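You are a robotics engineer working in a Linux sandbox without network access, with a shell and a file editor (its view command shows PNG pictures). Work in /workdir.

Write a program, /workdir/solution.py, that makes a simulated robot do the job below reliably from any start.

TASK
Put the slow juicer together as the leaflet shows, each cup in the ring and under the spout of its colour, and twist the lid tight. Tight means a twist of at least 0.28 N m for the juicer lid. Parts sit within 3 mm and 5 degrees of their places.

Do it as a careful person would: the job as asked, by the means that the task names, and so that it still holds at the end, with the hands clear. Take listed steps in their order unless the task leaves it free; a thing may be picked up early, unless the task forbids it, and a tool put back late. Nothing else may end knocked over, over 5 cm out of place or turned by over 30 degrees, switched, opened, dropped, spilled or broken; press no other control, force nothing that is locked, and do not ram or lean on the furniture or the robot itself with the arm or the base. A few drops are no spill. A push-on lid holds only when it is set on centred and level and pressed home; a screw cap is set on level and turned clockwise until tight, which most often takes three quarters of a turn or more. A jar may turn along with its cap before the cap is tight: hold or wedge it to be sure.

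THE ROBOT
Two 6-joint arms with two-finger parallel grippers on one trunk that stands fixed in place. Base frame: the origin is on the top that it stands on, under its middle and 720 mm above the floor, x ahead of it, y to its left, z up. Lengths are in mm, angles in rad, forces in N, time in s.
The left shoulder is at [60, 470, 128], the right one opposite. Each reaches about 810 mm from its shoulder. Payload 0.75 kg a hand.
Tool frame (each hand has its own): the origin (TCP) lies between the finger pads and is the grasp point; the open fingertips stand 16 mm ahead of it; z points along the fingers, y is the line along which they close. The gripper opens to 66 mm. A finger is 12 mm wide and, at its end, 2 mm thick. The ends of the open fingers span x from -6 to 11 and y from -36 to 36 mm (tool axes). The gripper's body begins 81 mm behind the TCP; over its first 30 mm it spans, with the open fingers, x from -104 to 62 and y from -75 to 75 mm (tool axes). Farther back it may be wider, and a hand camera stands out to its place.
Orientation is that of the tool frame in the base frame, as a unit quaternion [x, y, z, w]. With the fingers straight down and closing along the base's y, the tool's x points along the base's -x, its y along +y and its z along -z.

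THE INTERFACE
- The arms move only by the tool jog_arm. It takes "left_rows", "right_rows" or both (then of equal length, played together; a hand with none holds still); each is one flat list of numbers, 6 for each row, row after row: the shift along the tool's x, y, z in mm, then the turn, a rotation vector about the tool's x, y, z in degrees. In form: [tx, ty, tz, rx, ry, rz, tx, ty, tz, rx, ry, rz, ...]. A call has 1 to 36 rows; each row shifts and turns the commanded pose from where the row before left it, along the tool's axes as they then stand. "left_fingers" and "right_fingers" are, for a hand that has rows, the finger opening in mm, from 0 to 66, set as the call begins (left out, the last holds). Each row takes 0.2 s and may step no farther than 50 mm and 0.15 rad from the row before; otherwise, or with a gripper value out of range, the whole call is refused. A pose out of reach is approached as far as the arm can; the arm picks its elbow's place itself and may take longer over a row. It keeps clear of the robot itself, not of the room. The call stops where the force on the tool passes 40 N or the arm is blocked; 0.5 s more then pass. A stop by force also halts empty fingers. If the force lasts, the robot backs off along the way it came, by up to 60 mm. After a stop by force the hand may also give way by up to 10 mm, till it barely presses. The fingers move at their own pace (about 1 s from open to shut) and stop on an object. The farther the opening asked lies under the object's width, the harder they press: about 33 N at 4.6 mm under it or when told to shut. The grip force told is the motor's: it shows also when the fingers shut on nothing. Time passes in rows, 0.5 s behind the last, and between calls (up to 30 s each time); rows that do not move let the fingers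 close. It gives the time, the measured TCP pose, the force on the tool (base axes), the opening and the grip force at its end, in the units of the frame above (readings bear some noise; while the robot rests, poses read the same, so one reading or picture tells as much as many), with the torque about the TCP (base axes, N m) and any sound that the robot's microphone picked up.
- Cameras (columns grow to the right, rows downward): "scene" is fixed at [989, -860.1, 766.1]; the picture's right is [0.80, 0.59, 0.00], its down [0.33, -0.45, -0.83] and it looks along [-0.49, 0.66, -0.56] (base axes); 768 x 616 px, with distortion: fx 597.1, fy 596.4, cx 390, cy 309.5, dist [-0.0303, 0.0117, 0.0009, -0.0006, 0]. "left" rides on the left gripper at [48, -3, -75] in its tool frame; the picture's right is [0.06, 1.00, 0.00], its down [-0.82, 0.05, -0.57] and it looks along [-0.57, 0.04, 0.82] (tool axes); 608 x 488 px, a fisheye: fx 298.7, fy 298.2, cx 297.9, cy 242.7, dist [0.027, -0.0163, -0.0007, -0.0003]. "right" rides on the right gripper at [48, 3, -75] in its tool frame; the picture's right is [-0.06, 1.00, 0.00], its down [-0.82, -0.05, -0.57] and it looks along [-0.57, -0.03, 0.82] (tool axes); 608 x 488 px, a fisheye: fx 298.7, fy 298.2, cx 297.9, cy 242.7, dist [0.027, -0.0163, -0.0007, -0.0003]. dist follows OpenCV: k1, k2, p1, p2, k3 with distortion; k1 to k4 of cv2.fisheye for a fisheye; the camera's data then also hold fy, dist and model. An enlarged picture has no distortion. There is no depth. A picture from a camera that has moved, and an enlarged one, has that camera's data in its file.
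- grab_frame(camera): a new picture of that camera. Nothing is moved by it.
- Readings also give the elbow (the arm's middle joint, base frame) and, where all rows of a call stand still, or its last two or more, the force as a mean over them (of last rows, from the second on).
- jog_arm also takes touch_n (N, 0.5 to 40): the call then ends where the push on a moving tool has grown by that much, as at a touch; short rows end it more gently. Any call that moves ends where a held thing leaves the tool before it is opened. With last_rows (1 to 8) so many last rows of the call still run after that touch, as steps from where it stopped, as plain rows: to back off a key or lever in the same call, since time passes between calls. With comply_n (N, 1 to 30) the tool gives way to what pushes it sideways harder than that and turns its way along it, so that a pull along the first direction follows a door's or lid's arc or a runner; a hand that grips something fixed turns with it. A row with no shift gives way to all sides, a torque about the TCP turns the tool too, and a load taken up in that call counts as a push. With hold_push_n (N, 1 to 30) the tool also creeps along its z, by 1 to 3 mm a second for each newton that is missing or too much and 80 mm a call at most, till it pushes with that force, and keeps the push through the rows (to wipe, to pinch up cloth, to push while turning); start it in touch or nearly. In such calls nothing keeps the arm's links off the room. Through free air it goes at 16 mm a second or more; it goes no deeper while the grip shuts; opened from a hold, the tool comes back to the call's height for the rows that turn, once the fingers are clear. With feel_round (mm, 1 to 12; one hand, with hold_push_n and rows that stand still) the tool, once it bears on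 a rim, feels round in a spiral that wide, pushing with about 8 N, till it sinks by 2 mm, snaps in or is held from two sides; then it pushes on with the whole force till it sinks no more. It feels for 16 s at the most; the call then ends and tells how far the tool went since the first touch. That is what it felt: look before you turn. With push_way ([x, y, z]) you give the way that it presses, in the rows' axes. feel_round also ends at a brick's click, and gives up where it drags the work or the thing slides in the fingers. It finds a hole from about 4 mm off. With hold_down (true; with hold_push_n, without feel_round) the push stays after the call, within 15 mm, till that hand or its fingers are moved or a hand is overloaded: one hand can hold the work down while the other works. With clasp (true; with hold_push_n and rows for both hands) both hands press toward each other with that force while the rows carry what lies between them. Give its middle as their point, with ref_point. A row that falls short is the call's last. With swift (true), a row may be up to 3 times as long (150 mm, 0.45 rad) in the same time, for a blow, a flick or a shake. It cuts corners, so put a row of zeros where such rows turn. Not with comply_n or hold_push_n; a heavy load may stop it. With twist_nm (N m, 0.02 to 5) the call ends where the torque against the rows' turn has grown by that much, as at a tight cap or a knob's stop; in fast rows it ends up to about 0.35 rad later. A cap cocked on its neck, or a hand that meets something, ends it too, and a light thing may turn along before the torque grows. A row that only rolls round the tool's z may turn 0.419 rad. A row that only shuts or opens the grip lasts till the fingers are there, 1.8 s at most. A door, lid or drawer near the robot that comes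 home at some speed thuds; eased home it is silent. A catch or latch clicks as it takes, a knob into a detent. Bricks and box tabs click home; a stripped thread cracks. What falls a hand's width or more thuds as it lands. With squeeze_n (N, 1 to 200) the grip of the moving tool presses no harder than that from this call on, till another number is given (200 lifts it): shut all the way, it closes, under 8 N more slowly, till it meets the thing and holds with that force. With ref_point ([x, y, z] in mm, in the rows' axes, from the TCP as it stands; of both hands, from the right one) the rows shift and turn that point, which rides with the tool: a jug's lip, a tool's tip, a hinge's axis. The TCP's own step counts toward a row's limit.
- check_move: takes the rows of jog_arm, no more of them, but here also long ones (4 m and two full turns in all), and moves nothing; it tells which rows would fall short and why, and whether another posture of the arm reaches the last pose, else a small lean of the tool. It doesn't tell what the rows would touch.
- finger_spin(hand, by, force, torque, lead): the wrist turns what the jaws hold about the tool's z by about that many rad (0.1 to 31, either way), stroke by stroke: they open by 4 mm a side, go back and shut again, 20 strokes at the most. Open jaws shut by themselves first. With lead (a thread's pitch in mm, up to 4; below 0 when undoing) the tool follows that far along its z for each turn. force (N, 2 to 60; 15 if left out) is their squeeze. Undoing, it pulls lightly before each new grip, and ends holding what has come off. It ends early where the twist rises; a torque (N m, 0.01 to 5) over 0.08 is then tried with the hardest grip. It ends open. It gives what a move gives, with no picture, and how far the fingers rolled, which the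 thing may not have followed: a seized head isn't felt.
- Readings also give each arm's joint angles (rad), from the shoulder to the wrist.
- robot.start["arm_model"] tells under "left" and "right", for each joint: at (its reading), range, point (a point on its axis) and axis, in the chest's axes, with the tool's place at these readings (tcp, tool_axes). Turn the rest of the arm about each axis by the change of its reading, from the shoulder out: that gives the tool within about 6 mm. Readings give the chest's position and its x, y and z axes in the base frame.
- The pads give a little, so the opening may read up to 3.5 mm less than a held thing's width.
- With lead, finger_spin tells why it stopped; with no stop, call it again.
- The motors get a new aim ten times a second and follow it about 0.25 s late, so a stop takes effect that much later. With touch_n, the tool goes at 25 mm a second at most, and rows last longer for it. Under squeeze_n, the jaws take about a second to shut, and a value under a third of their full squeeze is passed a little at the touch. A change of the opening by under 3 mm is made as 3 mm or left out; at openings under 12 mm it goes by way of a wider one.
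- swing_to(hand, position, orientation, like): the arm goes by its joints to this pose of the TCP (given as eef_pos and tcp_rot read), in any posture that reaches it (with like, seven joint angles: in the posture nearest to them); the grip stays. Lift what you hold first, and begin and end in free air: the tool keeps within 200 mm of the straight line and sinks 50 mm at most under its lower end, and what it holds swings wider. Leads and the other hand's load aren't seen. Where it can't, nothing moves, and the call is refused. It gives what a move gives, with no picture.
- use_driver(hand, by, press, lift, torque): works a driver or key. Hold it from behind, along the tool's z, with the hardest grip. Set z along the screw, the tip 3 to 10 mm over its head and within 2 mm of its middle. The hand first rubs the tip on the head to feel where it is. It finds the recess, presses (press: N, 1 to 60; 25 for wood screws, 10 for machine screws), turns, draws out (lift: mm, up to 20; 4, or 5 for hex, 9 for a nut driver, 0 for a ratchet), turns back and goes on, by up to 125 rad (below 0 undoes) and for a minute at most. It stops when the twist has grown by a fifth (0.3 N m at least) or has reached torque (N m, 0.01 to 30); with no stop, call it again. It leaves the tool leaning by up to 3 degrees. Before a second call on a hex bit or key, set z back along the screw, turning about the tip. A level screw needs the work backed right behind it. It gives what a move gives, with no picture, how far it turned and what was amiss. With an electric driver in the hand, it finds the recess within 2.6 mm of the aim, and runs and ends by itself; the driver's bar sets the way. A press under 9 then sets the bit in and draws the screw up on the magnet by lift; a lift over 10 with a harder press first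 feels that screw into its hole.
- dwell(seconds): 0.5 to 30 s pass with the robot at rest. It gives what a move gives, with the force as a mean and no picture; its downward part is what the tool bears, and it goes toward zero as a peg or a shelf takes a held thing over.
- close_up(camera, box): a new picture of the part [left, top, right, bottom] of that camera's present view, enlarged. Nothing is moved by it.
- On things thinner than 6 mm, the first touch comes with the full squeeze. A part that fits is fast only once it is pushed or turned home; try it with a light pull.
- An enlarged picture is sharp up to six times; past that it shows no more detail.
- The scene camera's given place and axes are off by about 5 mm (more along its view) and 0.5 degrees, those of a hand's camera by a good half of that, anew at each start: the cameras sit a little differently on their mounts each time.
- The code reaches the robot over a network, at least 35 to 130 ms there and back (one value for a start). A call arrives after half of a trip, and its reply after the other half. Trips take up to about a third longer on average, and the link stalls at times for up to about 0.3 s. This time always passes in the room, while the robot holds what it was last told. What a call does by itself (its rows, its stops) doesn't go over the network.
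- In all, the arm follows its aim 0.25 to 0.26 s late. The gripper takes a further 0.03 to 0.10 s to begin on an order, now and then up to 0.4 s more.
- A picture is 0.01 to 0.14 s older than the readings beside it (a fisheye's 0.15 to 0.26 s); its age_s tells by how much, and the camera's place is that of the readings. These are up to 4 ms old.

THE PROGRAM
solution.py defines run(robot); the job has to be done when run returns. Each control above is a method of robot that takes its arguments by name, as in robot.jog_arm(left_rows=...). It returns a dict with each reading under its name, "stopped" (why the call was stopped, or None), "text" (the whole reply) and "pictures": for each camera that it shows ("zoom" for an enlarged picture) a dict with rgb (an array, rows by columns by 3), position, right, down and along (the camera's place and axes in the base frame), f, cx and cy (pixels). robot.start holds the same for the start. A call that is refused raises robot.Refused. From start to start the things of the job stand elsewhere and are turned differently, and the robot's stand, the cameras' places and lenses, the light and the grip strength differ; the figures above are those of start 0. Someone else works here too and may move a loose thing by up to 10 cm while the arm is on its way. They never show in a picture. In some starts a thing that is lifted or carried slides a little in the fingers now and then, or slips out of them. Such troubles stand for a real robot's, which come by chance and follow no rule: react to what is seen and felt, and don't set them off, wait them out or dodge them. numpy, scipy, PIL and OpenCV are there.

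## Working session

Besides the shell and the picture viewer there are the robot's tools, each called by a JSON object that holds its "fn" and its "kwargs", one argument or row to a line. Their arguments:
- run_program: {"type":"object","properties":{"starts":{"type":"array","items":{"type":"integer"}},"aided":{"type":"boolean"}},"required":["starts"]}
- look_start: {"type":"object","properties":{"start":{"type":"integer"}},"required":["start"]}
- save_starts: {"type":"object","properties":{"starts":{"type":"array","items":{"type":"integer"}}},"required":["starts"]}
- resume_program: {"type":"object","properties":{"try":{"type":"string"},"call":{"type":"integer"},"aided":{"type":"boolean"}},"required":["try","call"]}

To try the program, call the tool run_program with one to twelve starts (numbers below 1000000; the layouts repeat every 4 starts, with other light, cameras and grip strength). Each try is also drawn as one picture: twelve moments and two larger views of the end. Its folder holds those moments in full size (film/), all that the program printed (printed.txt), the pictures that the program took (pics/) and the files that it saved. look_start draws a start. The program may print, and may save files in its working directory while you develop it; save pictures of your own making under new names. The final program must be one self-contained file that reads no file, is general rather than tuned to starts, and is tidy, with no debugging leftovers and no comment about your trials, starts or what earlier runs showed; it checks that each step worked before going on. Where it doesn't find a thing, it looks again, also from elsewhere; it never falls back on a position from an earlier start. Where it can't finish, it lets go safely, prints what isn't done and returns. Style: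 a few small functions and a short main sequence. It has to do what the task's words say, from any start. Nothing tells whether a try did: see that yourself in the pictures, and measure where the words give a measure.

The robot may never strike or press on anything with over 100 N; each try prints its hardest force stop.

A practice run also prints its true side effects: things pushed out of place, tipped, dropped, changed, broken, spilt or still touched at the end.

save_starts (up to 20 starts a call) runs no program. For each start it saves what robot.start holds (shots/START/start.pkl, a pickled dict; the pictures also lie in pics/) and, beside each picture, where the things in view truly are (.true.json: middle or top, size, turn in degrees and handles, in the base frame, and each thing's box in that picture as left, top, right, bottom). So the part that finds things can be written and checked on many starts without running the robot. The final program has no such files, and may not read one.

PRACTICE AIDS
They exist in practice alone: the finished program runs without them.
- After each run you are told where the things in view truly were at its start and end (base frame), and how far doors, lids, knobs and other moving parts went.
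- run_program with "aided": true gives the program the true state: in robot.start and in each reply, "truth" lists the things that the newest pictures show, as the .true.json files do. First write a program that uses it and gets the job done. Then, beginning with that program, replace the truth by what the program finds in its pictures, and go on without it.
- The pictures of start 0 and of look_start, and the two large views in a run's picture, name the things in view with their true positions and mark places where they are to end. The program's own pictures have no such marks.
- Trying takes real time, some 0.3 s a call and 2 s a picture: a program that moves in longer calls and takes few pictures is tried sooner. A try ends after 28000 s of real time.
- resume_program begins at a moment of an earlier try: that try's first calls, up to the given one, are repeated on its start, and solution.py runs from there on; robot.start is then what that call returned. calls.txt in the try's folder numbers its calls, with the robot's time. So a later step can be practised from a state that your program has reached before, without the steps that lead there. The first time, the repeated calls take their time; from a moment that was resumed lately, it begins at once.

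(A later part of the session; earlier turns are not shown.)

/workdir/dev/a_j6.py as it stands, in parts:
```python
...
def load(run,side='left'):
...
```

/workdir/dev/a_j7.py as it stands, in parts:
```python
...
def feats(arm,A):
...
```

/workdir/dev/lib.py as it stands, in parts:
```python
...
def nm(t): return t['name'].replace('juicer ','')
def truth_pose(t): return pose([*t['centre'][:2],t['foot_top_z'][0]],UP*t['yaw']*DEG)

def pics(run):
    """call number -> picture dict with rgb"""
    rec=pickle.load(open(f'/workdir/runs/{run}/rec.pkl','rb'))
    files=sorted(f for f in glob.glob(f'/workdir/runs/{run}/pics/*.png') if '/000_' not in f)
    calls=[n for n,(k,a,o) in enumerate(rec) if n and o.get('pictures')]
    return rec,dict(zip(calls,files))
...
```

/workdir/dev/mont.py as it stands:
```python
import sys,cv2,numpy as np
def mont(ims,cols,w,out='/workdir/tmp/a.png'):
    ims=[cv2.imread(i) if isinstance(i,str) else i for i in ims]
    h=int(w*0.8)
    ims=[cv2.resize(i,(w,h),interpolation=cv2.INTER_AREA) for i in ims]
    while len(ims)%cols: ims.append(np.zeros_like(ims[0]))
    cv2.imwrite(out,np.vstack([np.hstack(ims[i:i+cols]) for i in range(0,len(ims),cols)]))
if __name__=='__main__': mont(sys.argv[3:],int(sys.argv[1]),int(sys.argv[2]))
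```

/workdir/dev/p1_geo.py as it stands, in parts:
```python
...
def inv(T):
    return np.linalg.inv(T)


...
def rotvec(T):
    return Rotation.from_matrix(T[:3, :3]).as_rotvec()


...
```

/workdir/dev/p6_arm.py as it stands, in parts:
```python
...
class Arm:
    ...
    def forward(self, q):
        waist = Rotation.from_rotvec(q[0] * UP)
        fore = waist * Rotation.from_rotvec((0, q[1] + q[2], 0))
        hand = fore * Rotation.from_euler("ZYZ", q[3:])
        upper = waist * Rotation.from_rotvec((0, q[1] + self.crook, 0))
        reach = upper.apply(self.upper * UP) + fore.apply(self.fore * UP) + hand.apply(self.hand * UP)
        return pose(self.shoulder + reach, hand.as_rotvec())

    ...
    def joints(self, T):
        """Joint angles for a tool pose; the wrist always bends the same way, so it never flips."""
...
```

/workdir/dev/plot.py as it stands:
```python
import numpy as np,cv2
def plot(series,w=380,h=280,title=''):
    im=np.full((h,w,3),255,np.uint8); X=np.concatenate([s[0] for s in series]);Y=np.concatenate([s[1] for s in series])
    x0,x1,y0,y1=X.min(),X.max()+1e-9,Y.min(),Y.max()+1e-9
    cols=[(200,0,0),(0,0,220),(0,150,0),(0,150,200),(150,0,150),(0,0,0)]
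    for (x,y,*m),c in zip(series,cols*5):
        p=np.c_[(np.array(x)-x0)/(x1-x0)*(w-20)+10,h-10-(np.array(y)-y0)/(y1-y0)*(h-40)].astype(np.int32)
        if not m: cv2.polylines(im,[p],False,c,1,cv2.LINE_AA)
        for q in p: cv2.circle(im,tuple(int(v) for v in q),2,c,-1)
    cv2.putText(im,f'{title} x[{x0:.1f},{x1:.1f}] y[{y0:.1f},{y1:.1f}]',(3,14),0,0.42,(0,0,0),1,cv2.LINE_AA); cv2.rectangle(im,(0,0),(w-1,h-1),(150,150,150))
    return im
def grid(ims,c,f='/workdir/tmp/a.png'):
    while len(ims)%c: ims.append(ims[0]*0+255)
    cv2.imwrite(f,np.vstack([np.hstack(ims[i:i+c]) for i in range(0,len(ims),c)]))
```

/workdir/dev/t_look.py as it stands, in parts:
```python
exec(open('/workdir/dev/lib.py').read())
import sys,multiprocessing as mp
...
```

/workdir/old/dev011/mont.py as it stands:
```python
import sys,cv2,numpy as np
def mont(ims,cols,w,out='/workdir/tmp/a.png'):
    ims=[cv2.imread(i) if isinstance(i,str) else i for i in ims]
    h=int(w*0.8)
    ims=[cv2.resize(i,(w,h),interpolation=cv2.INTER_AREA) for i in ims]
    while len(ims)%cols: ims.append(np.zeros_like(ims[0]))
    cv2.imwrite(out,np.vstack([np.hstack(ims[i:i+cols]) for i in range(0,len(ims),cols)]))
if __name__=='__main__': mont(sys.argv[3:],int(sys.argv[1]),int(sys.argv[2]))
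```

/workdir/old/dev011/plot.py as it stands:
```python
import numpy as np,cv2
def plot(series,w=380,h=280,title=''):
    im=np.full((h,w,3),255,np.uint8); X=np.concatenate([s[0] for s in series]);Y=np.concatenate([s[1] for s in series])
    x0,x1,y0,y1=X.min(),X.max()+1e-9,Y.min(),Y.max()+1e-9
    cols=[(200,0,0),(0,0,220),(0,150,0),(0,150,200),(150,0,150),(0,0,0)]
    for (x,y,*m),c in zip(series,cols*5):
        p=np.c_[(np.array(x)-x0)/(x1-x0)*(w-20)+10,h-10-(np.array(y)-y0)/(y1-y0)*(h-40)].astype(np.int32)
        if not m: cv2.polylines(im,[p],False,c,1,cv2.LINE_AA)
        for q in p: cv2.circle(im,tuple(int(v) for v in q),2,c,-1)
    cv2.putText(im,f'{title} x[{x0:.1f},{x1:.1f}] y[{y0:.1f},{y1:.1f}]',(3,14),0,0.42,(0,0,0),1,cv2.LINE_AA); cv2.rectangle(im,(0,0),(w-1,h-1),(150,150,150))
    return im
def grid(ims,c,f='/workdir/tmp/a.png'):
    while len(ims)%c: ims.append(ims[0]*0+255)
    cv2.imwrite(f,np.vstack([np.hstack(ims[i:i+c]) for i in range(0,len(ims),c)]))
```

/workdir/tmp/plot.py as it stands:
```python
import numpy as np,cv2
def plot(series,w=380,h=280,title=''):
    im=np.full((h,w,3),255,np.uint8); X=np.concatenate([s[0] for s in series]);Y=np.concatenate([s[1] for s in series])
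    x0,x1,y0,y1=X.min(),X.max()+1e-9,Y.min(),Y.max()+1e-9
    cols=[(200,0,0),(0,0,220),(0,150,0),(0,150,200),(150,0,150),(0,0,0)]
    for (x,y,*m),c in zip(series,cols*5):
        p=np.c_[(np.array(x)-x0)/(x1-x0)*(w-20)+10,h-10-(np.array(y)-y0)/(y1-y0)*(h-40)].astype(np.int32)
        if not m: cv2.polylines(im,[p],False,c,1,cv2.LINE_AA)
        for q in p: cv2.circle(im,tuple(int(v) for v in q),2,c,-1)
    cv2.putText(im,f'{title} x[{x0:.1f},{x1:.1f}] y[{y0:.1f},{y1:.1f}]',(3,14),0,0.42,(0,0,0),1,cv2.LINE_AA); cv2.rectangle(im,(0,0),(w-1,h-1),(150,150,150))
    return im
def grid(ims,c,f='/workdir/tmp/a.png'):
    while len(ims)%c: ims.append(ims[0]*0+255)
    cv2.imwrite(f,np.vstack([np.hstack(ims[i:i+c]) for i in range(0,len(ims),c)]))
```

```bash
cd /workdir; cat > dev/a_j8.py <<'E'
exec(open('/workdir/dev/a_j7.py').read().split("arm,T0,Ds")[0])
for run,side,sl in (('014_start4','left',slice(2,None)),('012_start4','left',slice(8,73)),('012_start4','left',slice(85,None)),('012_start4','right',slice(3,-2))):
    arm,T0,Ds,QJ,RD=load(run,side); Ds,QJ,RD=Ds[sl],QJ[sl],RD[sl]
    A=T0@Ds; QA=np.array([arm.joints(T) for T in A])
    e=np.array([rotvec(arm.forward(np.r_[qa[:3],qj[3:]])@inv(arm.forward(qa))) for qa,qj in zip(QA,QJ)])*1e3
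    e=np.diff(e,axis=0); e=np.clip(e,-15,15); print(run,side,len(e),e.std(0))
    out=[];seen=set()
    S=1/np.arange(30,1200,1.)
    for k,a in feats(arm,A).items():
        key=round(float(np.std(a)),9)
        if key in seen: continue
        seen.add(key)
        Z=np.diff(np.exp(2j*np.pi*a[None]/S[:,None]),axis=1)
        P=(abs(Z@e)**2).sum(1)*2/(abs(Z)**2).sum(1)/(e**2).sum()
        out.append((P.max(),k,S[P.argmax()],np.ptp(a)))
    for o in sorted(out,reverse=True)[:7]: print('  %.2f %s %.5f %.3f'%o)
E
python3 dev/a_j8.py
```

```text
014_start4 left 195 [4.56 4.43 2.39]
  0.33 m01 0.03333 0.013
  0.33 C13quat1 0.03333 0.014
  0.33 quat1 0.03333 0.010
  0.32 pos0 0.03333 0.010
  0.31 m11 0.03333 0.023
  0.31 C0yzx1 0.03333 0.028
  0.31 C0yxz2 0.03333 0.027
012_start4 left 64 [4.79 5.31 3.2 ]
  0.22 q2 0.01786 0.118
  0.18 C2rv2 0.00103 0.082
  0.17 C5rv2 0.00090 0.066
  0.17 C1rv1 0.02222 0.075
  0.17 C16rv1 0.02222 0.073
  0.17 C21rv0 0.02500 0.082
  0.17 C13quat3 0.01031 0.034
012_start4 left 48 [5.6  3.37 5.2 ]
  0.27 q0 0.00175 0.756
  0.24 C0zyz2 0.00152 1.254
  0.23 q2 0.00289 0.479
  0.23 q4 0.00090 1.324
  0.22 C12rv0 0.00115 1.906
  0.22 C9rv1 0.00172 1.703
  0.22 C9rv0 0.00084 0.871
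012_start4 right 54 [9.44 7.43 8.04]
  0.85 C5quat3 0.03333 0.006
  0.82 C12quat1 0.03333 0.007
  0.59 m21 0.03333 0.019
  0.59 C0yxz1 0.03333 0.019
  0.50 C4xzy2 0.03333 0.023
  0.48 C19rv0 0.03333 0.025
  0.44 C8rv1 0.03333 0.023
```

```bash
cd /workdir; cat > dev/a_j9.py <<'E'
exec(open('/workdir/dev/a_j6.py').read().split("if __name__")[0])
np.set_printoptions(precision=0,suppress=True,linewidth=220)
arm,T0,Ds,QJ,RD=load('014_start4'); Ds,QJ,RD=Ds[2:],QJ[2:],RD[2:]
A=T0@Ds; QA=np.array([arm.joints(T) for T in A])
for i in range(96):
    if i==0 or abs(QJ[i]-QJ[i-1]).max()>0.0025: print(i,((QA[i]-QA[0])*1e3)[3:5].round().astype(int),((QJ[i]-QJ[0])*1e3).round().astype(int),np.array2string((A[i]-A[0])[:3,3],precision=1))
E
python3 dev/a_j9.py
```

```text
0 [0 0] [0 0 0 0 0 0] [0. 0. 0.]
5 [10  0] [-2  2  0  7 -1  2] [ 1.   0.8 -0.5]
6 [12  0] [-2  2  0 10 -1  2] [ 1.2  1.  -0.6]
10 [20  0] [-2  2  0 23  2  0] [ 1.9  1.6 -1. ]
15 [30  0] [-2  2  3 23 -8  0] [ 2.9  2.4 -1.4]
17 [34  0] [-3  2  3 37 -6  0] [ 3.3  2.7 -1.6]
22 [44  0] [-3  4  2 42 -1 -4] [ 4.2  3.6 -2.1]
23 [46  0] [-3  4  2 42 -5 -4] [ 4.4  3.7 -2.2]
26 [40  0] [-3  4  2 44 -8 -4] [ 3.9  3.2 -1.9]
27 [38  0] [-5  4  2 31 -3 -2] [ 3.7  3.1 -1.8]
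28 [36  0] [-5  4  2 31  0 -2] [ 3.5  2.9 -1.7]
32 [28  0] [-5  4  0 28 -3 -2] [ 2.7  2.3 -1.3]
38 [16  0] [-5  4  2  7 -5 10] [ 1.5  1.3 -0.8]
40 [12  0] [-5  4  2  9  0 10] [ 1.2  1.  -0.6]
41 [10  0] [-5  4  2  9 -3  3] [ 1.   0.8 -0.5]
43 [6 0] [-5  4 -2  9  4  2] [ 0.6  0.5 -0.3]
44 [4 0] [-5  4 -2  2  0  2] [ 0.4  0.3 -0.2]
49 [-2  4] [-5  4  0 -2  0  2] [-0.6 -0.  -0.5]
52 [-2 10] [-5  5  2 -9  7  9] [-1.3  0.2 -1.5]
56 [-2 18] [-5  5  2 -7 11  9] [-2.2  0.5 -2.8]
58 [-2 22] [-5  5  2 -9 13  9] [-2.7  0.7 -3.4]
60 [-2 26] [-5  4  7 -7 13  9] [-3.2  0.8 -4. ]
61 [-2 28] [-5  4  9 -4 14  9] [-3.4  0.9 -4.4]
66 [-2 38] [ -5   4   3 -10  37   7] [-4.6  1.3 -5.9]
67 [-2 40] [ -5   4   7 -10  28   7] [-4.8  1.4 -6.2]
68 [-2 42] [-5  4  7 -9 35  7] [-5.   1.5 -6.6]
71 [-2 48] [-5  4  9 -5 37  7] [-5.7  1.8 -7.5]
74 [-2 42] [-5  4  5 -5 44  7] [-5.   1.5 -6.6]
75 [-2 40] [-5  4 -2 -5 48  5] [-4.8  1.4 -6.2]
76 [-2 38] [ -5   4  -2 -14  42   7] [-4.6  1.3 -5.9]
77 [-2 36] [ -5   4   5 -10  28   7] [-4.3  1.2 -5.6]
78 [-2 34] [ -5   4   9 -10  25   7] [-4.1  1.2 -5.3]
82 [-2 26] [ -5   4  -2 -10  34   7] [-3.2  0.8 -4. ]
83 [-2 24] [-5  5 -2 -4 28  3] [-2.9  0.8 -3.7]
85 [-2 20] [-5  5 -5 -2 28  2] [-2.5  0.6 -3.1]
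86 [-2 18] [-5  5 -4 -4 21  2] [-2.2  0.5 -2.8]
87 [-2 16] [-5  5 -4 -5 16  3] [-2.   0.4 -2.5]
90 [-2 10] [-5  5 -4 -7 11  5] [-1.3  0.2 -1.5]
93 [-2  4] [-5  5 -4 -9  6  5] [-0.6 -0.  -0.5]
95 [-2  0] [-5  5 -2 -4 -5  7] [-0.2 -0.2  0.1]
```

```bash
cd /workdir; cat > dev/a_j8.py <<'E'
exec(open('/workdir/dev/a_j7.py').read().split("arm,T0,Ds")[0])
tot={}
S=np.r_[1/np.arange(40,420,1.)]
for run,side,sl in (('014_start4','left',slice(2,None)),('012_start4','left',slice(8,73)),('012_start4','left',slice(87,130)),('012_start4','right',slice(3,-3))):
    arm,T0,Ds,QJ,RD=load(run,side); Ds,QJ,RD=Ds[sl],QJ[sl],RD[sl]
    A=T0@Ds; QA=np.array([arm.joints(T) for T in A])
    e=np.array([rotvec(arm.forward(np.r_[qa[:3],qj[3:]])@inv(arm.forward(qa))) for qa,qj in zip(QA,QJ)])*1e3
    e=np.diff(e,axis=0); e=np.clip(e,-15,15)
    X=np.c_[np.diff(QA[:,3:],axis=0),np.sign(np.diff(QA[:,3:],axis=0).round(5))]
    Pm=np.eye(len(X))-X@np.linalg.pinv(X); e=Pm@e; print(run,side,len(e),e.std(0))
    for k,a in feats(arm,A).items():
        Z=np.diff(np.exp(2j*np.pi*a[None]/S[:,None]),axis=1)@Pm
        tot.setdefault(k,[]).append((abs(Z@e)**2).sum(1)*2/(abs(Z)**2).sum(1)/(e**2).mean())
out=[(sum(v).max(),k,S[sum(v).argmax()],np.array([x[sum(v).argmax()] for x in v]).round()) for k,v in tot.items()]
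seen=set()
for o in sorted(out,key=lambda o:-o[0])[:200]:
    if round(o[0],3) not in seen and len(seen)<22: print('  %.1f %s %.5f %s'%o)
    seen.add(round(o[0],3))
E
python3 dev/a_j8.py
```

```text
014_start4 left 195 [4.18 3.76 2.08]
012_start4 left 64 [4.55 4.53 2.97]
012_start4 left 42 [4.87 2.99 4.14]
012_start4 right 53 [5.78 5.24 3.45]
  90.8 q2 0.00595 [ 9. 41. 18. 22.]
  82.7 C5yxz2 0.00313 [21. 26. 10. 25.]
  81.1 q4 0.00407 [42.  8. 21. 10.]
  80.3 C21rv1 0.02174 [25. 20. 26.  8.]
  79.9 C9rv0 0.01235 [36.  6. 17. 20.]
  79.8 C10quat2 0.00265 [27.  8. 24. 20.]
  79.1 C20quat3 0.00917 [24. 18. 28.  8.]
  79.1 C16rv0 0.02000 [24. 18. 29.  8.]
  78.6 C4rv0 0.01724 [33. 15.  6. 25.]
  78.0 C16rv1 0.02273 [15. 35. 15. 13.]
  76.9 m22 0.01370 [29. 18. 11. 19.]
  76.9 C17rv0 0.00417 [42.  8. 19.  8.]
  76.7 C16quat1 0.01053 [15. 35. 16. 12.]
  75.7 C13rv2 0.02326 [27. 14. 26.  8.]
  74.7 C1rv1 0.02381 [15. 31. 14. 15.]
  74.5 C10quat1 0.00243 [23.  8. 20. 23.]
  74.4 C12quat2 0.00585 [31. 22.  7. 14.]
  73.7 C2quat0 0.02500 [13. 13.  6. 43.]
  73.3 C19rv2 0.00405 [40.  8. 19.  6.]
  72.4 C6rv0 0.00719 [35. 13. 13. 12.]
  71.6 C21rv0 0.02500 [14. 33. 15.  9.]
  71.1 pos2 0.00260 [32. 17. 12. 10.]
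```

```bash
cd /workdir; for r in 011_start2 011_start5; do echo $r; grep -E "PLAN|MISS|SEAT|DONE" runs/$r/log.txt | cut -c1-120 | grep -vE "cup"; done; grep -E "look lid|look pusher" runs/011_start4/log.txt | cut -c1-260
```

```text
011_start2
[99|129] PLAN drum 0.45 right 69.63 60.00 -1 57.11
[129|173] MISS drum 58 [-1.6 -1.3 -0.9] [-0.2 -0.3 -0.4] 0.35
[134|179] MISS drum 58 [ 0.6 -0.6  0.9] [-0.2 -0.4 -0.1] 0.47
[141|186] MISS drum 17 [-1.5  0.2  0.2] [-0.4 -0.6 -0.6] 0.70
[147|195] MISS drum 17 [-0.8  1.5 -2.5] [ 0.3  0.3 -0.1] 0.45
[151|199] MISS drum 17 [ 0.7 -1.1  1.9] [-0.3 -0.5 -0.1] 0.64
[155|203] MISS drum 17 [-0.2  0.1  0.3] [-0.  -0.   0.4] 0.03
[164|209] SEAT drum [ 0.4 -1.4  0.4] [ 0.5 -0.4 -0.2] 0.63
[169|214] DONE drum [ 0.2 -1.4 -0.2] [ 0.1  0.1 -0.6] 0.10
[169|214] PLAN strainer 1.16 left -54.52 62.00 1 -58.02
[199|262] MISS strainer 95 [-0.4  0.2 -0.2] [-0.2 -0.1 -0. ] 0.21
[210|273] MISS strainer 23 [-3.1  6.7  0.1] [-1.4 -0.1 -0. ] 1.29
[217|286] MISS strainer 23 [-0.3 -0.8  0.6] [-0.4 -0.1 -0. ] 0.37
[221|290] MISS strainer 23 [ 0.1  0.5 -0.5] [ 0.2 -0.1 -0. ] 0.21
[229|295] SEAT strainer [-2.1  0.7 10.9] [-0.6 -0.1 -0. ] 0.56
[234|299] DONE strainer [ 0.5  0.1 -0. ] [ 0.1 -0.  -0. ] 0.06
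[234|299] PLAN auger 0.65 right -8.54 55.00 1 35.67
[264|341] MISS auger 85 [ 0.3 -1.2 -0.5] [-1.5 -1.3 -0. ] 1.93
[268|344] MISS auger 85 [ 1.3 -0.9 -1.1] [ 0.2 -0.5 -0. ] 0.54
[275|351] MISS auger 43 [-3.4 -0.9  0.4] [-0.4 -0.1 -0. ] 0.43
[282|362] MISS auger 43 [-0.6  1.3  0.3] [ 0.3  0.5 -0. ] 0.56
[286|365] MISS auger 43 [-0.4  0.2 -0.1] [ 0.3  0.2 -0. ] 0.33
[293|370] SEAT auger [ 0.9 -1.3 37.2] [-0.4 -1.6 -0. ] 1.61
[298|374] DONE auger [-0.6  6.  -0.5] [ 2.5  1.5 -0. ] 2.91
[298|374] PLAN lid 0.50 left -66.45 70.00 1 -68.01
[331|432] MISS lid 18 [-0.7 -1.9 18.5] [-1.7  0.6 -0. ] 1.70
[338|446] MISS lid 18 [ 5.1  0.1 -6.2] [ 2.4 -0.6 -0. ] 2.25
[343|453] MISS lid 18 [ 0.3 -0.6  2. ] [-0.2 -0.6 -0. ] 0.62
[350|458] SEAT lid [ 1.4 -3.  14.5] [ 0.7 -2.9 -0. ] 2.70
[355|462] DONE lid [-2.4  5.2  0.3] [ 1.5  3.7 -0. ] 3.67
[355|462] PLAN pusher 0.82 left -86.49 80.00 1 -68.29
011_start5
[104|145] PLAN drum 0.37 right 65.98 52.00 -1 55.28
[136|194] MISS drum 58 [-1.6  1.2 -0.7] [-0.3 -0.1 -0.1] 0.27
[140|197] MISS drum 58 [0.8 0.5 0. ] [-0.1 -0.1  0.1] 0.11
[148|205] MISS drum 17 [-1.   1.5 -0.1] [-0.8 -1.3 -0. ] 1.48
[153|212] MISS drum 17 [0.5 0.4 0.6] [ 0.1 -0.3 -0.1] 0.28
[162|218] SEAT drum [ 0.4 -1.3  0.9] [ 0.  -0.7 -0.2] 0.72
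[167|223] DONE drum [-0.1 -1.3  0.1] [ 0.  -0.1 -0.7] 0.05
[167|223] PLAN strainer 1.28 left -55.52 62.00 1 -60.61
[198|267] MISS strainer 95 [-1.2  2.9 -1.8] [-0.6  0.1 -0. ] 0.54
[209|280] MISS strainer 23 [-2.2  4.9 -0.7] [-2.  -0.4 -0. ] 1.90
[214|288] MISS strainer 23 [-0.  -1.6 -0.4] [-0.3 -0.5 -0. ] 0.51
[221|301] MISS strainer 23 [ 0.1 -0.4 -1.7] [-0.2 -0.7 -0. ] 0.68
[230|308] SEAT strainer [-2.2 -0.6  6.7] [-0.5 -0.6 -0. ] 0.72
[235|312] DONE strainer [ 0.4 -0.8 -0.2] [-0.1  0.  -0. ] 0.12
[235|312] PLAN auger 0.32 right 49.97 55.00 1 65.60
[265|357] MISS auger 85 [-2.   0.1 -0.2] [ 0.2 -0.  -0. ] 0.19
[273|364] MISS auger 43 [-2.1  0.   2.4] [ 0.5 -0.6 -0. ] 0.73
[280|376] MISS auger 43 [-0.6  1.1  0.7] [ 0.2  0.3 -0. ] 0.36
[287|386] MISS auger 43 [-0.3 -0.   0.9] [ 0.1  0.3 -0. ] 0.33
[296|393] SEAT auger [-0.1 -0.2 31.2] [ 0.2 -0.1 -0. ] 0.21
[301|397] DONE auger [0.1 1.4 0.5] [ 0.4  0.4 -0. ] 0.54
[301|397] PLAN lid 0.54 left -68.15 70.00 1 -70.62
[335|449] MISS lid 18 [-0.1  2.6 -0.1] [-1.   0.1 -0. ] 0.87
[342|460] MISS lid 18 [ 0.4  0.8 -0.4] [-0.3 -0.1 -0. ] 0.30
[348|469] MISS lid 18 [-0.4 -0.2 -0.1] [-0.1  0.2 -0. ] 0.15
[354|473] SEAT lid [-0.7  0.3 10.3] [-0.6  0.1 -0. ] 0.55
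[359|478] DONE lid [-0.8  1.   3.8] [ 1.   0.4 -0. ] 0.99
[359|478] PLAN pusher 1.02 left -87.41 80.00 1 -70.71
[389|523] MISS pusher 62 [-0.3 -0.2  0.6] [-0.  -0.8  0. ] 0.80
[406|538] SEAT pusher [-2.2 -2.7 15.5] [-2.1 -1.6  0. ] 2.63
[411|543] DONE pusher [2.4 1.7 1.5] [ 1.  -2.2  0. ] 2.39
[309|394]  look lid l:67,81,44,54,68,61,14|s:86 first ['67', '86'] [ 1.9 -0.5 -3.9  1.1  1.4 -0.8] [0. 0. 0. 0. 0. 0.] est [-60.  359.6] 8.00 0.00 TRUE [-63. 358.] 8.00 0
[312|400]  look lid l:74,68,35,62,63,57 first ['74'] [ 1.2 -0.5  0.5 -0.1 -0.1 -0.4] [ 1.4 -0.4 -0.2  0.   0.   0. ] est [-58.6 359.2] 7.90 0.00 TRUE [-63. 358.] 8.00 0
[318|410]  look lid l:50,70,49,59,54,59 first ['50'] [-0.9 -0.3  1.4  0.1  0.  -0.2] [ 0.5 -0.6  0.2  0.   0.   0. ] est [-58.1 358.6] 8.10 0.00 TRUE [-63. 358.] 8.00 0
[322|414]  look lid l:53,70,39,56,45,49|s:90 first ['53', '90'] [-1.3  0.8 -1.5  0.2  0.5  0.5] [-2.5 -0.6  1.2  0.  -0.5  0.2] est [-67.1 358.8] 34.60 1.30 TRUE [-70. 357.] 33.00 1
[330|428]  look lid l:52|s:88,74,87,45,46,57|r:66,77,73,70,38,25,48 first ['52', '88', '66'] [-0.7 -1.4  1.4 -1.5 -1.9  0. ] [ 0.7 -0.6 -0.1 -0.3  0.3  0.1] [ 0.4 -0.9 -1.   0.6  0.8  0.3] [-0.5 -0.6 -1.   0.   0.   0. ] est [ 1.4 -4.9] 258.30 1.70 TRUE [ 1. -
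[338|438]  look lid l:53,32,24,35|s:84,67,89,43,43,38|r:74,74,71,71,35,27,40 first ['53', '84', '74'] [-0.3  0.5 -0.5  0.2 -0.2  0.1] [ 0.2  0.   0.2 -0.1  0.1  0.1] [ 0.1 -0.2 -0.1 -0.1  0.1  0. ] [-0.6 -0.7 -1.   0.   0.   0. ] est [-0.4 -2.2] 220.30 0.40 TR
[343|445]  look lid l:54,30,34,24|s:85,68,86,42,42,38|r:72,73,73,70,36,30,24 first ['54', '85', '72'] [ 0.1 -0.2 -0.1 -0.1 -0.1 -0. ] [-0.  -0.   0.1  0.   0.  -0. ] [ 0.   0.   0.1  0.2 -0.   0.1] [-0.6 -0.8 -1.   0.   0.   0. ] est [ 0.8 -3.5] 221.20 0.10 TR
[351|450]  look lid l:50,37,43,20|s:87,67,91,40,35,33|r:75,70,61,74,33,31,34 first ['50', '87', '75'] [-0.1 -0.1 -0.4 -0.1  0.2 -0. ] [-0.1 -0.2 -0.2  0.1 -0.   0. ] [ 0.  -0.   0.   0.8  0.2  0.2] [-0.7 -0.8 -1.   0.   0.   0. ] est [-0.4 -3.1] 207.90 0.10 TR
[356|455]  look lid l:81|s:91,75,90,40,37,41|r:79,69,63,78,35,31,23 first ['81', '91', '79'] [ 0.3 -0.9 -3.2  0.3  0.8  0. ] [-0.2 -0.1  0.1  0.  -0.   0. ] [-0.3  2.3 -2.5  0.   0.1  0.4] [-0.6 -0.7 -0.6  0.   0.   0. ] est [-0.9 -0.8] 200.30 0.10 TRUE [-1. -
[360|462]  look pusher l:62,68,35,69,50,77|s:72,66 first ['62', '72'] [ 1.9  0.5  2.1  1.3  1.2 -0.5] [-0.  -0.  -0.1  0.   0.   0. ] est [-50.9 219.7] 7.90 0.00 TRUE [-54. 218.] 8.00 0
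[363|468]  look pusher l:61,74,33,68,49,64 first ['61'] [-0.1 -0.4 -0.1 -0.   0.2 -0.3] [ 0.5  0.  -0.1  0.   0.   0. ] est [-50.4 219.7] 7.80 0.00 TRUE [-54. 218.] 8.00 0
[369|477]  look pusher l:62,64,41,68,51,67 first ['62'] [-0.8 -0.1  0.7 -0.1 -0.  -0.1] [ 0.2 -0.3 -0.2  0.   0.   0. ] est [-50.2 219.4] 7.60 0.00 TRUE [-54. 218.] 8.00 0
[373|480]  look pusher l:60,50,71,64,76|s:65,73 first ['60', '65'] [-0.3  1.   0.3  0.2  0.2  0.2] [-0.8 -0.7  0.7 -1.   0.9  0.6] est [-53.4 220.3] 33.70 2.30 TRUE [-56. 219.] 32.00 1
[380|490]  look pusher l:66|s:69,55,86,44,40,54,90|r:62,78,84,63,35,30,41,79 first ['66', '69', '62'] [ 0.2 -2.7  2.4  0.3 -1.8 -0.2] [-1.3  0.8 -0.3  0.  -0.3 -0.1] [-0.7  0.5 -0.4  0.8 -0.7 -0.1] [-0.8 -0.9 -1.   0.   0.   0. ] est [-1.8  0.9] 323.10 3.60 TR
[387|499]  look pusher l:65|s:73,51,94,39,35,52,90|r:70,76,84,71,35,28,37,81 first ['65', '73', '70'] [-0.2  0.4 -0.6  0.2 -0.4 -0. ] [-0.8  0.6  0.5  0.  -0.1  0. ] [-0.1  0.1 -0.1  0.2  0.2 -0. ] [-0.6 -0.7 -0.7  0.   0.   0. ] est [-2.6 -0.2] 293.60 0.10 TR
[394|510]  look pusher l:65|s:62,57,89,43,34,53,89|r:69,75,88,67,34,26,36,82 first ['65', '62', '69'] [ 0.   0.  -0.4  0.  -0.1  0. ] [-0.5  0.5  0.4 -0.  -0.1  0. ] [-0.   0.2 -0.   0.   0.1 -0. ] [-0.6 -0.7 -0.7  0.   0.   0. ] est [-0.6 -0.5] 293.80 0.10 TR
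[410|524]  look pusher l:59,47|s:77,34,54,36,30,37,79|r:63,61,61,83,37,28,31,80 first ['59', '77', '63'] [-0.3  0.4 -1.8 -0.4  0.4 -0. ] [ 1.  -0.4 -0.   0.1  0.2 -0. ] [ 0.5 -0.6  0.5 -2.2  0.2 -0.1] [-0.3 -1.6 -1.2  0.   0.   0. ] est [-2.2  0.5] 254.20 3.80
[415|529]  look pusher l:64|s:71,52,97,33,28,37,90|r:55,55,90,36,33,32,85 first ['64', '71', '55'] [ 0.5  1.6 -1.8 -0.3  0.4  0.2] [-0.2  0.6  0.3 -0.1 -0.1  0.1] [ 1.4  1.2  0.7 -0.1 -0.1 -0. ] [-0.5 -1.2 -0.8  0.   0.   0. ] est [-0.3 -1.2] 233.10 0.20 TRUE 
```

View /workdir/runs/011_start4/look0351.jpg

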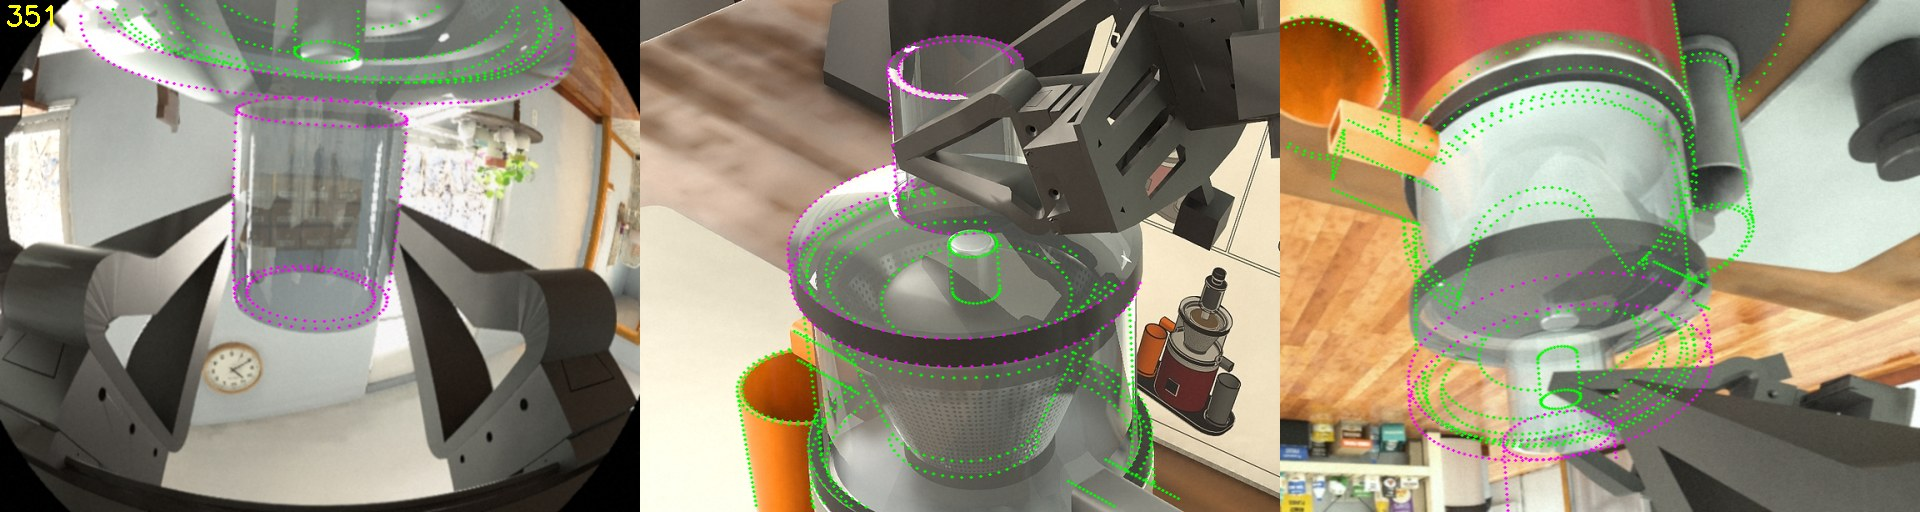

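```bash
cd /workdir; cat > dev/a_t.py <<'E'
exec(open('/workdir/dev/lib.py').read())
for run in ('011_start2','011_start4','011_start5'):
    rec=pickle.load(open(f'/workdir/runs/{run}/rec.pkl','rb')); last={}
    print(run)
    for n,(k,a,o) in enumerate(rec):
        for t in o.get('truth') or []:
            name=nm(t)
            if name=='motor': m=t
            if name in('auger','lid','drum') and n>280:
                s=(tuple(np.subtract(t['centre'][:2],m['centre'][:2])),t['foot_top_z'][0],t.get('tilt'),t['yaw'])
                if last.get(name)!=s and s[1]>100 and s[1]<215: print('  ',n,name,*[tuple(map(int,s[0])),*s[1:]])
                last[name]=s
print(t); print([x for x in o.get('truth') or rec[-1][2].get('truth') or []][:0])
print([t for t in rec[0][2]['truth'] if 'lid' in t['name']])
E
python3 dev/a_t.py; tail -5 runs/011_start4/printed.txt | cut -c1-600; cat dev/t_look.py | head -50
```

```text
011_start2
   281 drum (2, 0) 125.0 0 80.0
   281 auger (-7, -6) 177.0 3 138.0
   283 auger (-6, -6) 177.0 2 138.0
   287 auger (-6, -6) 174.0 2 138.0
   288 auger (-6, -6) 171.0 2 138.0
   289 auger (-6, -6) 172.0 2 138.0
   294 drum (1, 0) 125.0 0 80.0
   294 auger (-8, -7) 152.0 15 140.0
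   319 auger (-8, -9) 152.0 17 140.0
   320 drum (-3, -10) 113.0 13 82.0
   320 auger (-10, -24) 141.0 36 142.0
   324 drum (-4, -9) 113.0 13 83.0
   324 auger (-11, -23) 142.0 37 143.0
   325 drum (0, -3) 122.0 3 83.0
   325 auger (3, -16) 151.0 78 168.0
   326 drum (4, 1) 125.0 6 82.0
   326 auger (18, 0) 138.0 62 -174.0
   327 drum (3, 0) 122.0 4 82.0
   327 auger (15, 0) 141.0 68 -166.0
   328 drum (3, 0) 123.0 5 82.0
   328 auger (16, -1) 145.0 78 -159.0
   328 lid (-1, 10) 213.0 26 91.0
   332 drum (2, -1) 125.0 1 81.0
   332 auger (14, -4) 156.0 90 -150.0
   332 lid (-1, 6) 197.0 12 97.0
   333 drum (2, 0) 125.0 0 81.0
   333 auger (13, -1) 150.0 83 -153.0
   333 lid (-3, 4) 201.0 9 97.0
   334 auger (13, -1) 151.0 83 -154.0
   334 lid (-3, 3) 202.0 9 97.0
   335 auger (13, -1) 150.0 82 -154.0
   335 lid (-2, 6) 202.0 9 97.0
   339 lid (-4, 3) 208.0 11 97.0
   340 lid (-4, 2) 205.0 11 97.0
   344 lid (-4, 2) 206.0 9 97.0
   345 lid (-4, 2) 205.0 7 97.0
   346 auger (14, -1) 150.0 82 -154.0
   346 lid (-4, 1) 205.0 7 97.0
   351 auger (12, 2) 147.0 76 -154.0
   351 lid (-8, 7) 190.0 15 101.0
011_start4
   281 drum (1, -2) 122.0 3 88.0
   281 auger (-2, 1) 180.0 0 108.0
   282 auger (0, -1) 179.0 0 108.0
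   283 auger (-1, 1) 181.0 0 109.0
   285 auger (-1, 0) 181.0 0 109.0
   287 auger (0, -1) 180.0 0 108.0
   288 auger (0, 1) 180.0 1 109.0
   289 auger (0, 1) 180.0 1 108.0
   292 auger (0, 0) 180.0 0 109.0
   293 auger (-1, -1) 176.0 0 109.0
   294 auger (-1, -1) 172.0 0 109.0
   295 auger (-1, -1) 168.0 1 109.0
   296 auger (-1, -1) 166.0 2 108.0
   326 drum (-1, -1) 125.0 0 90.0
   326 auger (0, 0) 139.0 0 89.0
   346 lid (-1, -3) 211.0 0 93.0
   347 lid (-1, -3) 210.0 0 93.0
   352 lid (-1, -1) 202.0 0 93.0
   401 lid (-1, 0) 202.0 0 93.0
   402 lid (-1, -1) 202.0 0 93.0
   403 drum (-1, 0) 125.0 0 90.0
   403 lid (-1, 0) 202.0 0 93.0
   406 lid (-2, 0) 202.0 0 93.0
   407 drum (-2, 0) 125.0 0 90.0
   407 auger (-1, 0) 139.0 0 89.0
   411 drum (-1, 0) 125.0 0 90.0
   411 auger (0, 0) 139.0 0 89.0
   411 lid (-1, 0) 202.0 0 93.0
011_start5
   281 drum (1, 0) 125.0 0 87.0
   281 auger (0, 1) 179.0 0 113.0
   282 auger (1, 0) 180.0 0 112.0
   283 auger (-1, 1) 179.0 0 112.0
   284 auger (0, 0) 180.0 0 113.0
   285 auger (0, 0) 180.0 0 112.0
   288 auger (1, 0) 177.0 0 112.0
   289 auger (1, 0) 176.0 0 112.0
   290 auger (1, 0) 172.0 0 112.0
   291 auger (0, 0) 168.0 0 112.0
   298 auger (1, 0) 168.0 0 112.0
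   323 auger (-1, -5) 162.0 6 111.0
   336 lid (3, -1) 213.0 1 89.0
   350 lid (1, 0) 211.0 0 88.0
   352 lid (1, 0) 211.0 1 88.0
   355 lid (1, -1) 204.0 1 88.0
   394 auger (-1, -5) 162.0 7 111.0
   394 lid (1, -2) 204.0 1 88.0
   395 lid (0, -1) 204.0 1 88.0
   396 auger (-1, -5) 162.0 7 110.0
   399 auger (-2, -5) 162.0 7 110.0
   399 lid (0, -1) 205.0 1 88.0
   401 auger (-2, -5) 161.0 7 110.0
   401 lid (0, -1) 204.0 1 88.0
   402 lid (-1, -2) 203.0 2 87.0
   407 auger (-3, -5) 161.0 7 109.0
   407 lid (-2, -2) 203.0 2 87.0
{'name': 'white draining board', 'centre': [486.0, -358.0, 4.0], 'size': [260.0, 280.0, 8.0], 'yaw': 97.0, 'tilt': 0, 'foot_top_z': [0.0, 8.0]}
[]
[{'name': 'juicer lid', 'centre': [390.0, 354.0, 51.0], 'size': [133.0, 131.0, 85.0], 'yaw': 90.0, 'tilt': 0, 'foot_top_z': [8.0, 93.0]}]
exec(open('/workdir/dev/lib.py').read())
import sys,multiprocessing as mp
SIG=(float(sys.argv[1]),float(sys.argv[2])); TRIES=int(sys.argv[3]); REACH=float(sys.argv[4])
def setup(l):
    parts={n:Body(SHAPES[n],T@pose((0,0,{'auger':-1.8,'lid':0.7}.get(n,0))),n) for n,T in l['parts'].items()}
    views={k:mkview(d) for k,d in l['views'].items()}; hands={}
    for s,a in l['arms'].items():
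        sh=Shape()
        for c in gripper_blocks(a['width']): sh.block(c)
        hands[s]=Body(sh,a['read']@a['error'])
    return parts,views,hands
def one(job):
    run,n=job; l=LL[run][n]; side=list(l['views'])[0]; a=l['arms'][side]
    parts,views,hands=setup(l); bodies=[parts[b] for b in l['bodies']]; others=[p for p in parts.values() if p not in bodies]+list(hands.values())
    mem=[views[side],hands[side]]+([parts[a['held']]] if a['held'] else [])
    vs=list(views.values())
    m0=fit(vs,bodies,others,[Freedom(mem,apply(hands[side].T,-40*UP),1,0.4)],2); ref=hands[side].T.copy(); res=[]
    rng=np.random.default_rng(n); T0=[x.T for x in mem]
    for k in range(3):
        for x,T in zip(mem,T0): x.T=T
        Freedom(mem,apply(ref,-40*UP),SIG[0],SIG[1]).move(rng.standard_normal(6))
        t=time.process_time()
        m=fit(vs,bodies,others,[Freedom(mem,apply(hands[side].T,-40*UP),6,2)],REACH,TRIES)
        e=inv(ref)@hands[side].T
        res.append((norm(e[:3,3]),norm(rotvec(e))/DEG,np.nanmean(m[0]),time.process_time()-t))
    return run[-1],n,l['bodies'][0],bool(a['held']),len(vs),np.nanmean(m0[0]),np.array(res)
LL={r:looks(r) for r in('011_start4','011_start2','011_start5')}
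jobs=[]
for r,L in LL.items():
    last={}
    for n,l in L.items():
        side=list(l['views'])[0]; rd=l['arms'][side]['read']
        if (side not in last or distance(last[side],rd)>110) and not np.isnan(l['match'][0]).all(): jobs.append((r,n))
        last[side]=rd
import warnings; warnings.simplefilter('ignore')
with mp.Pool(2) as p: out=p.map(one,jobs)
for o in out:
    if (o[-1][:,0]>2).any() or o[5]<0.6: print(*o[:5],f'{o[5]:.2f}',o[-1][:,:3].round(2).tolist())
A=np.concatenate([o[-1] for o in out]); print(len(A),'fail',(A[:,0]>2).sum(),'median',np.median(A,0))
```

```bash
cd /workdir; df -h . | tail -1; du -sh runs; python3 - <<'E'
import pickle
rec=pickle.load(open('runs/011_start4/rec.pkl','rb'))
for k in ('grab_frame','close_up','jog_arm'):
    r=[x for x in rec if x[0]==k][3]; print(k,list(r[2].keys()))
print(list(rec[0][2].keys()))
E
cat dev/t_find.py | head -60; cat dev/t_plan.py | head -40
```

```text
/dev/vda        252G  2.7G   79G   4% /
826M	runs
grab_frame ['stopped', 'text', 'taken', 'truth', 'pictures']
close_up ['stopped', 'text', '5.97 times; it has an f, cx and cy of its own', 'truth', 'pictures']
jog_arm ['stopped', 'text', 'time_s', 'left_eef_pos', 'left_tcp_rot', 'left_contact_force', 'left_mean force', 'left_ft_torque', 'left_width', 'left_grasp_force', 'left_joint angles', 'left_elbow', 'right_eef_pos', 'right_tcp_rot', 'right_contact_force', 'right_mean force', 'right_ft_torque', 'right_width', 'right_grasp_force', 'right_joint angles', 'right_elbow', "right joints allow a turn about the tool's z of", 'chest position', 'chest axes', 'truth', 'pictures']
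['stopped', 'text', 'time_s', 'left_eef_pos', 'left_tcp_rot', 'left_contact_force', 'left_ft_torque', 'left_width', 'left_grasp_force', 'left_joint angles', 'left_elbow', 'right_eef_pos', 'right_tcp_rot', 'right_contact_force', 'right_ft_torque', 'right_width', 'right_grasp_force', 'right_joint angles', 'right_elbow', 'chest position', 'chest axes', 'truth', 'pictures', 'arm_model']
from lib import *
for s in range(20):
    st=pickle.load(open(f'/workdir/shots/{s}/start.pkl','rb')); tr={nm(t):t for t in json.load(open(f'/workdir/shots/{s}/pics/000_scene.true.json'))['things']}
    v=View(st['pictures']['scene']); t0=time.time(); o=[]
    for n in SHAPES:
        c=candidates(v,n,((250,730),(-640,640)),0 if n=='motor' else 8,4)
        T=truth_pose(tr[n]); d=[norm(x[:2,3]-T[:2,3]) for x in c]; k=int(np.argmin(d))
        o.append(f"{n[:5]} {k if d[k]<32 else 'X'}/{d[k]:.0f}"+(f"/{rotvec(c[k]@inv(T))[2]/DEG:.0f}" if SHAPES[n].handed else ''))
    print(s,' | '.join(o),round(time.time()-t0,1),flush=True)
exec(open('/workdir/dev/lib.py').read())
np.set_printoptions(precision=2)
for s in range(4):
    class R: start=pickle.load(open(f'shots/{s}/start.pkl','rb'))
    w=World(R)
    tr=json.load(open(glob.glob(f'shots/{s}/pics/*scene.true.json')[0])); tr=tr if isinstance(tr,list) else tr.get('things',tr)
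    for t in tr:
        if nm(t) in SHAPES: w.parts[nm(t)]=Body(SHAPES[nm(t)],truth_pose(t),nm(t))
    w.mounted.append(w.parts['motor'])
    for st in STEPS:
        t=time.time(); c,arm,az,tilt,side,fin=plan(w,st); p=w.parts[st.name]; seat=seat_pose(w,st)
        A,B=grasp_pose(st,p.T,az,tilt,side),grasp_pose(st,seat,fin,tilt,side)
        gap=lambda T:w.clearance(apply(T,hand_points(st.opening)),[p,*w.mounted[3:]])
        print(f'{s} {st.name:10s} {c:.2f} {arm.side[0]} az {az/DEG:.0f}>{fin/DEG:.0f} tilt {tilt/DEG:.0f} side {side} gaps {gap(A):.0f} {gap(B):.0f} span {norm(arm.wrist(raised(B,st.over))):.0f}',arm.joints(A)[3:5],arm.joints(B)[3:5],arm.joints(raised(B,st.over))[3:5],f'{time.time()-t:.1f}s')
        p.T=seat; w.mounted.append(p)
```

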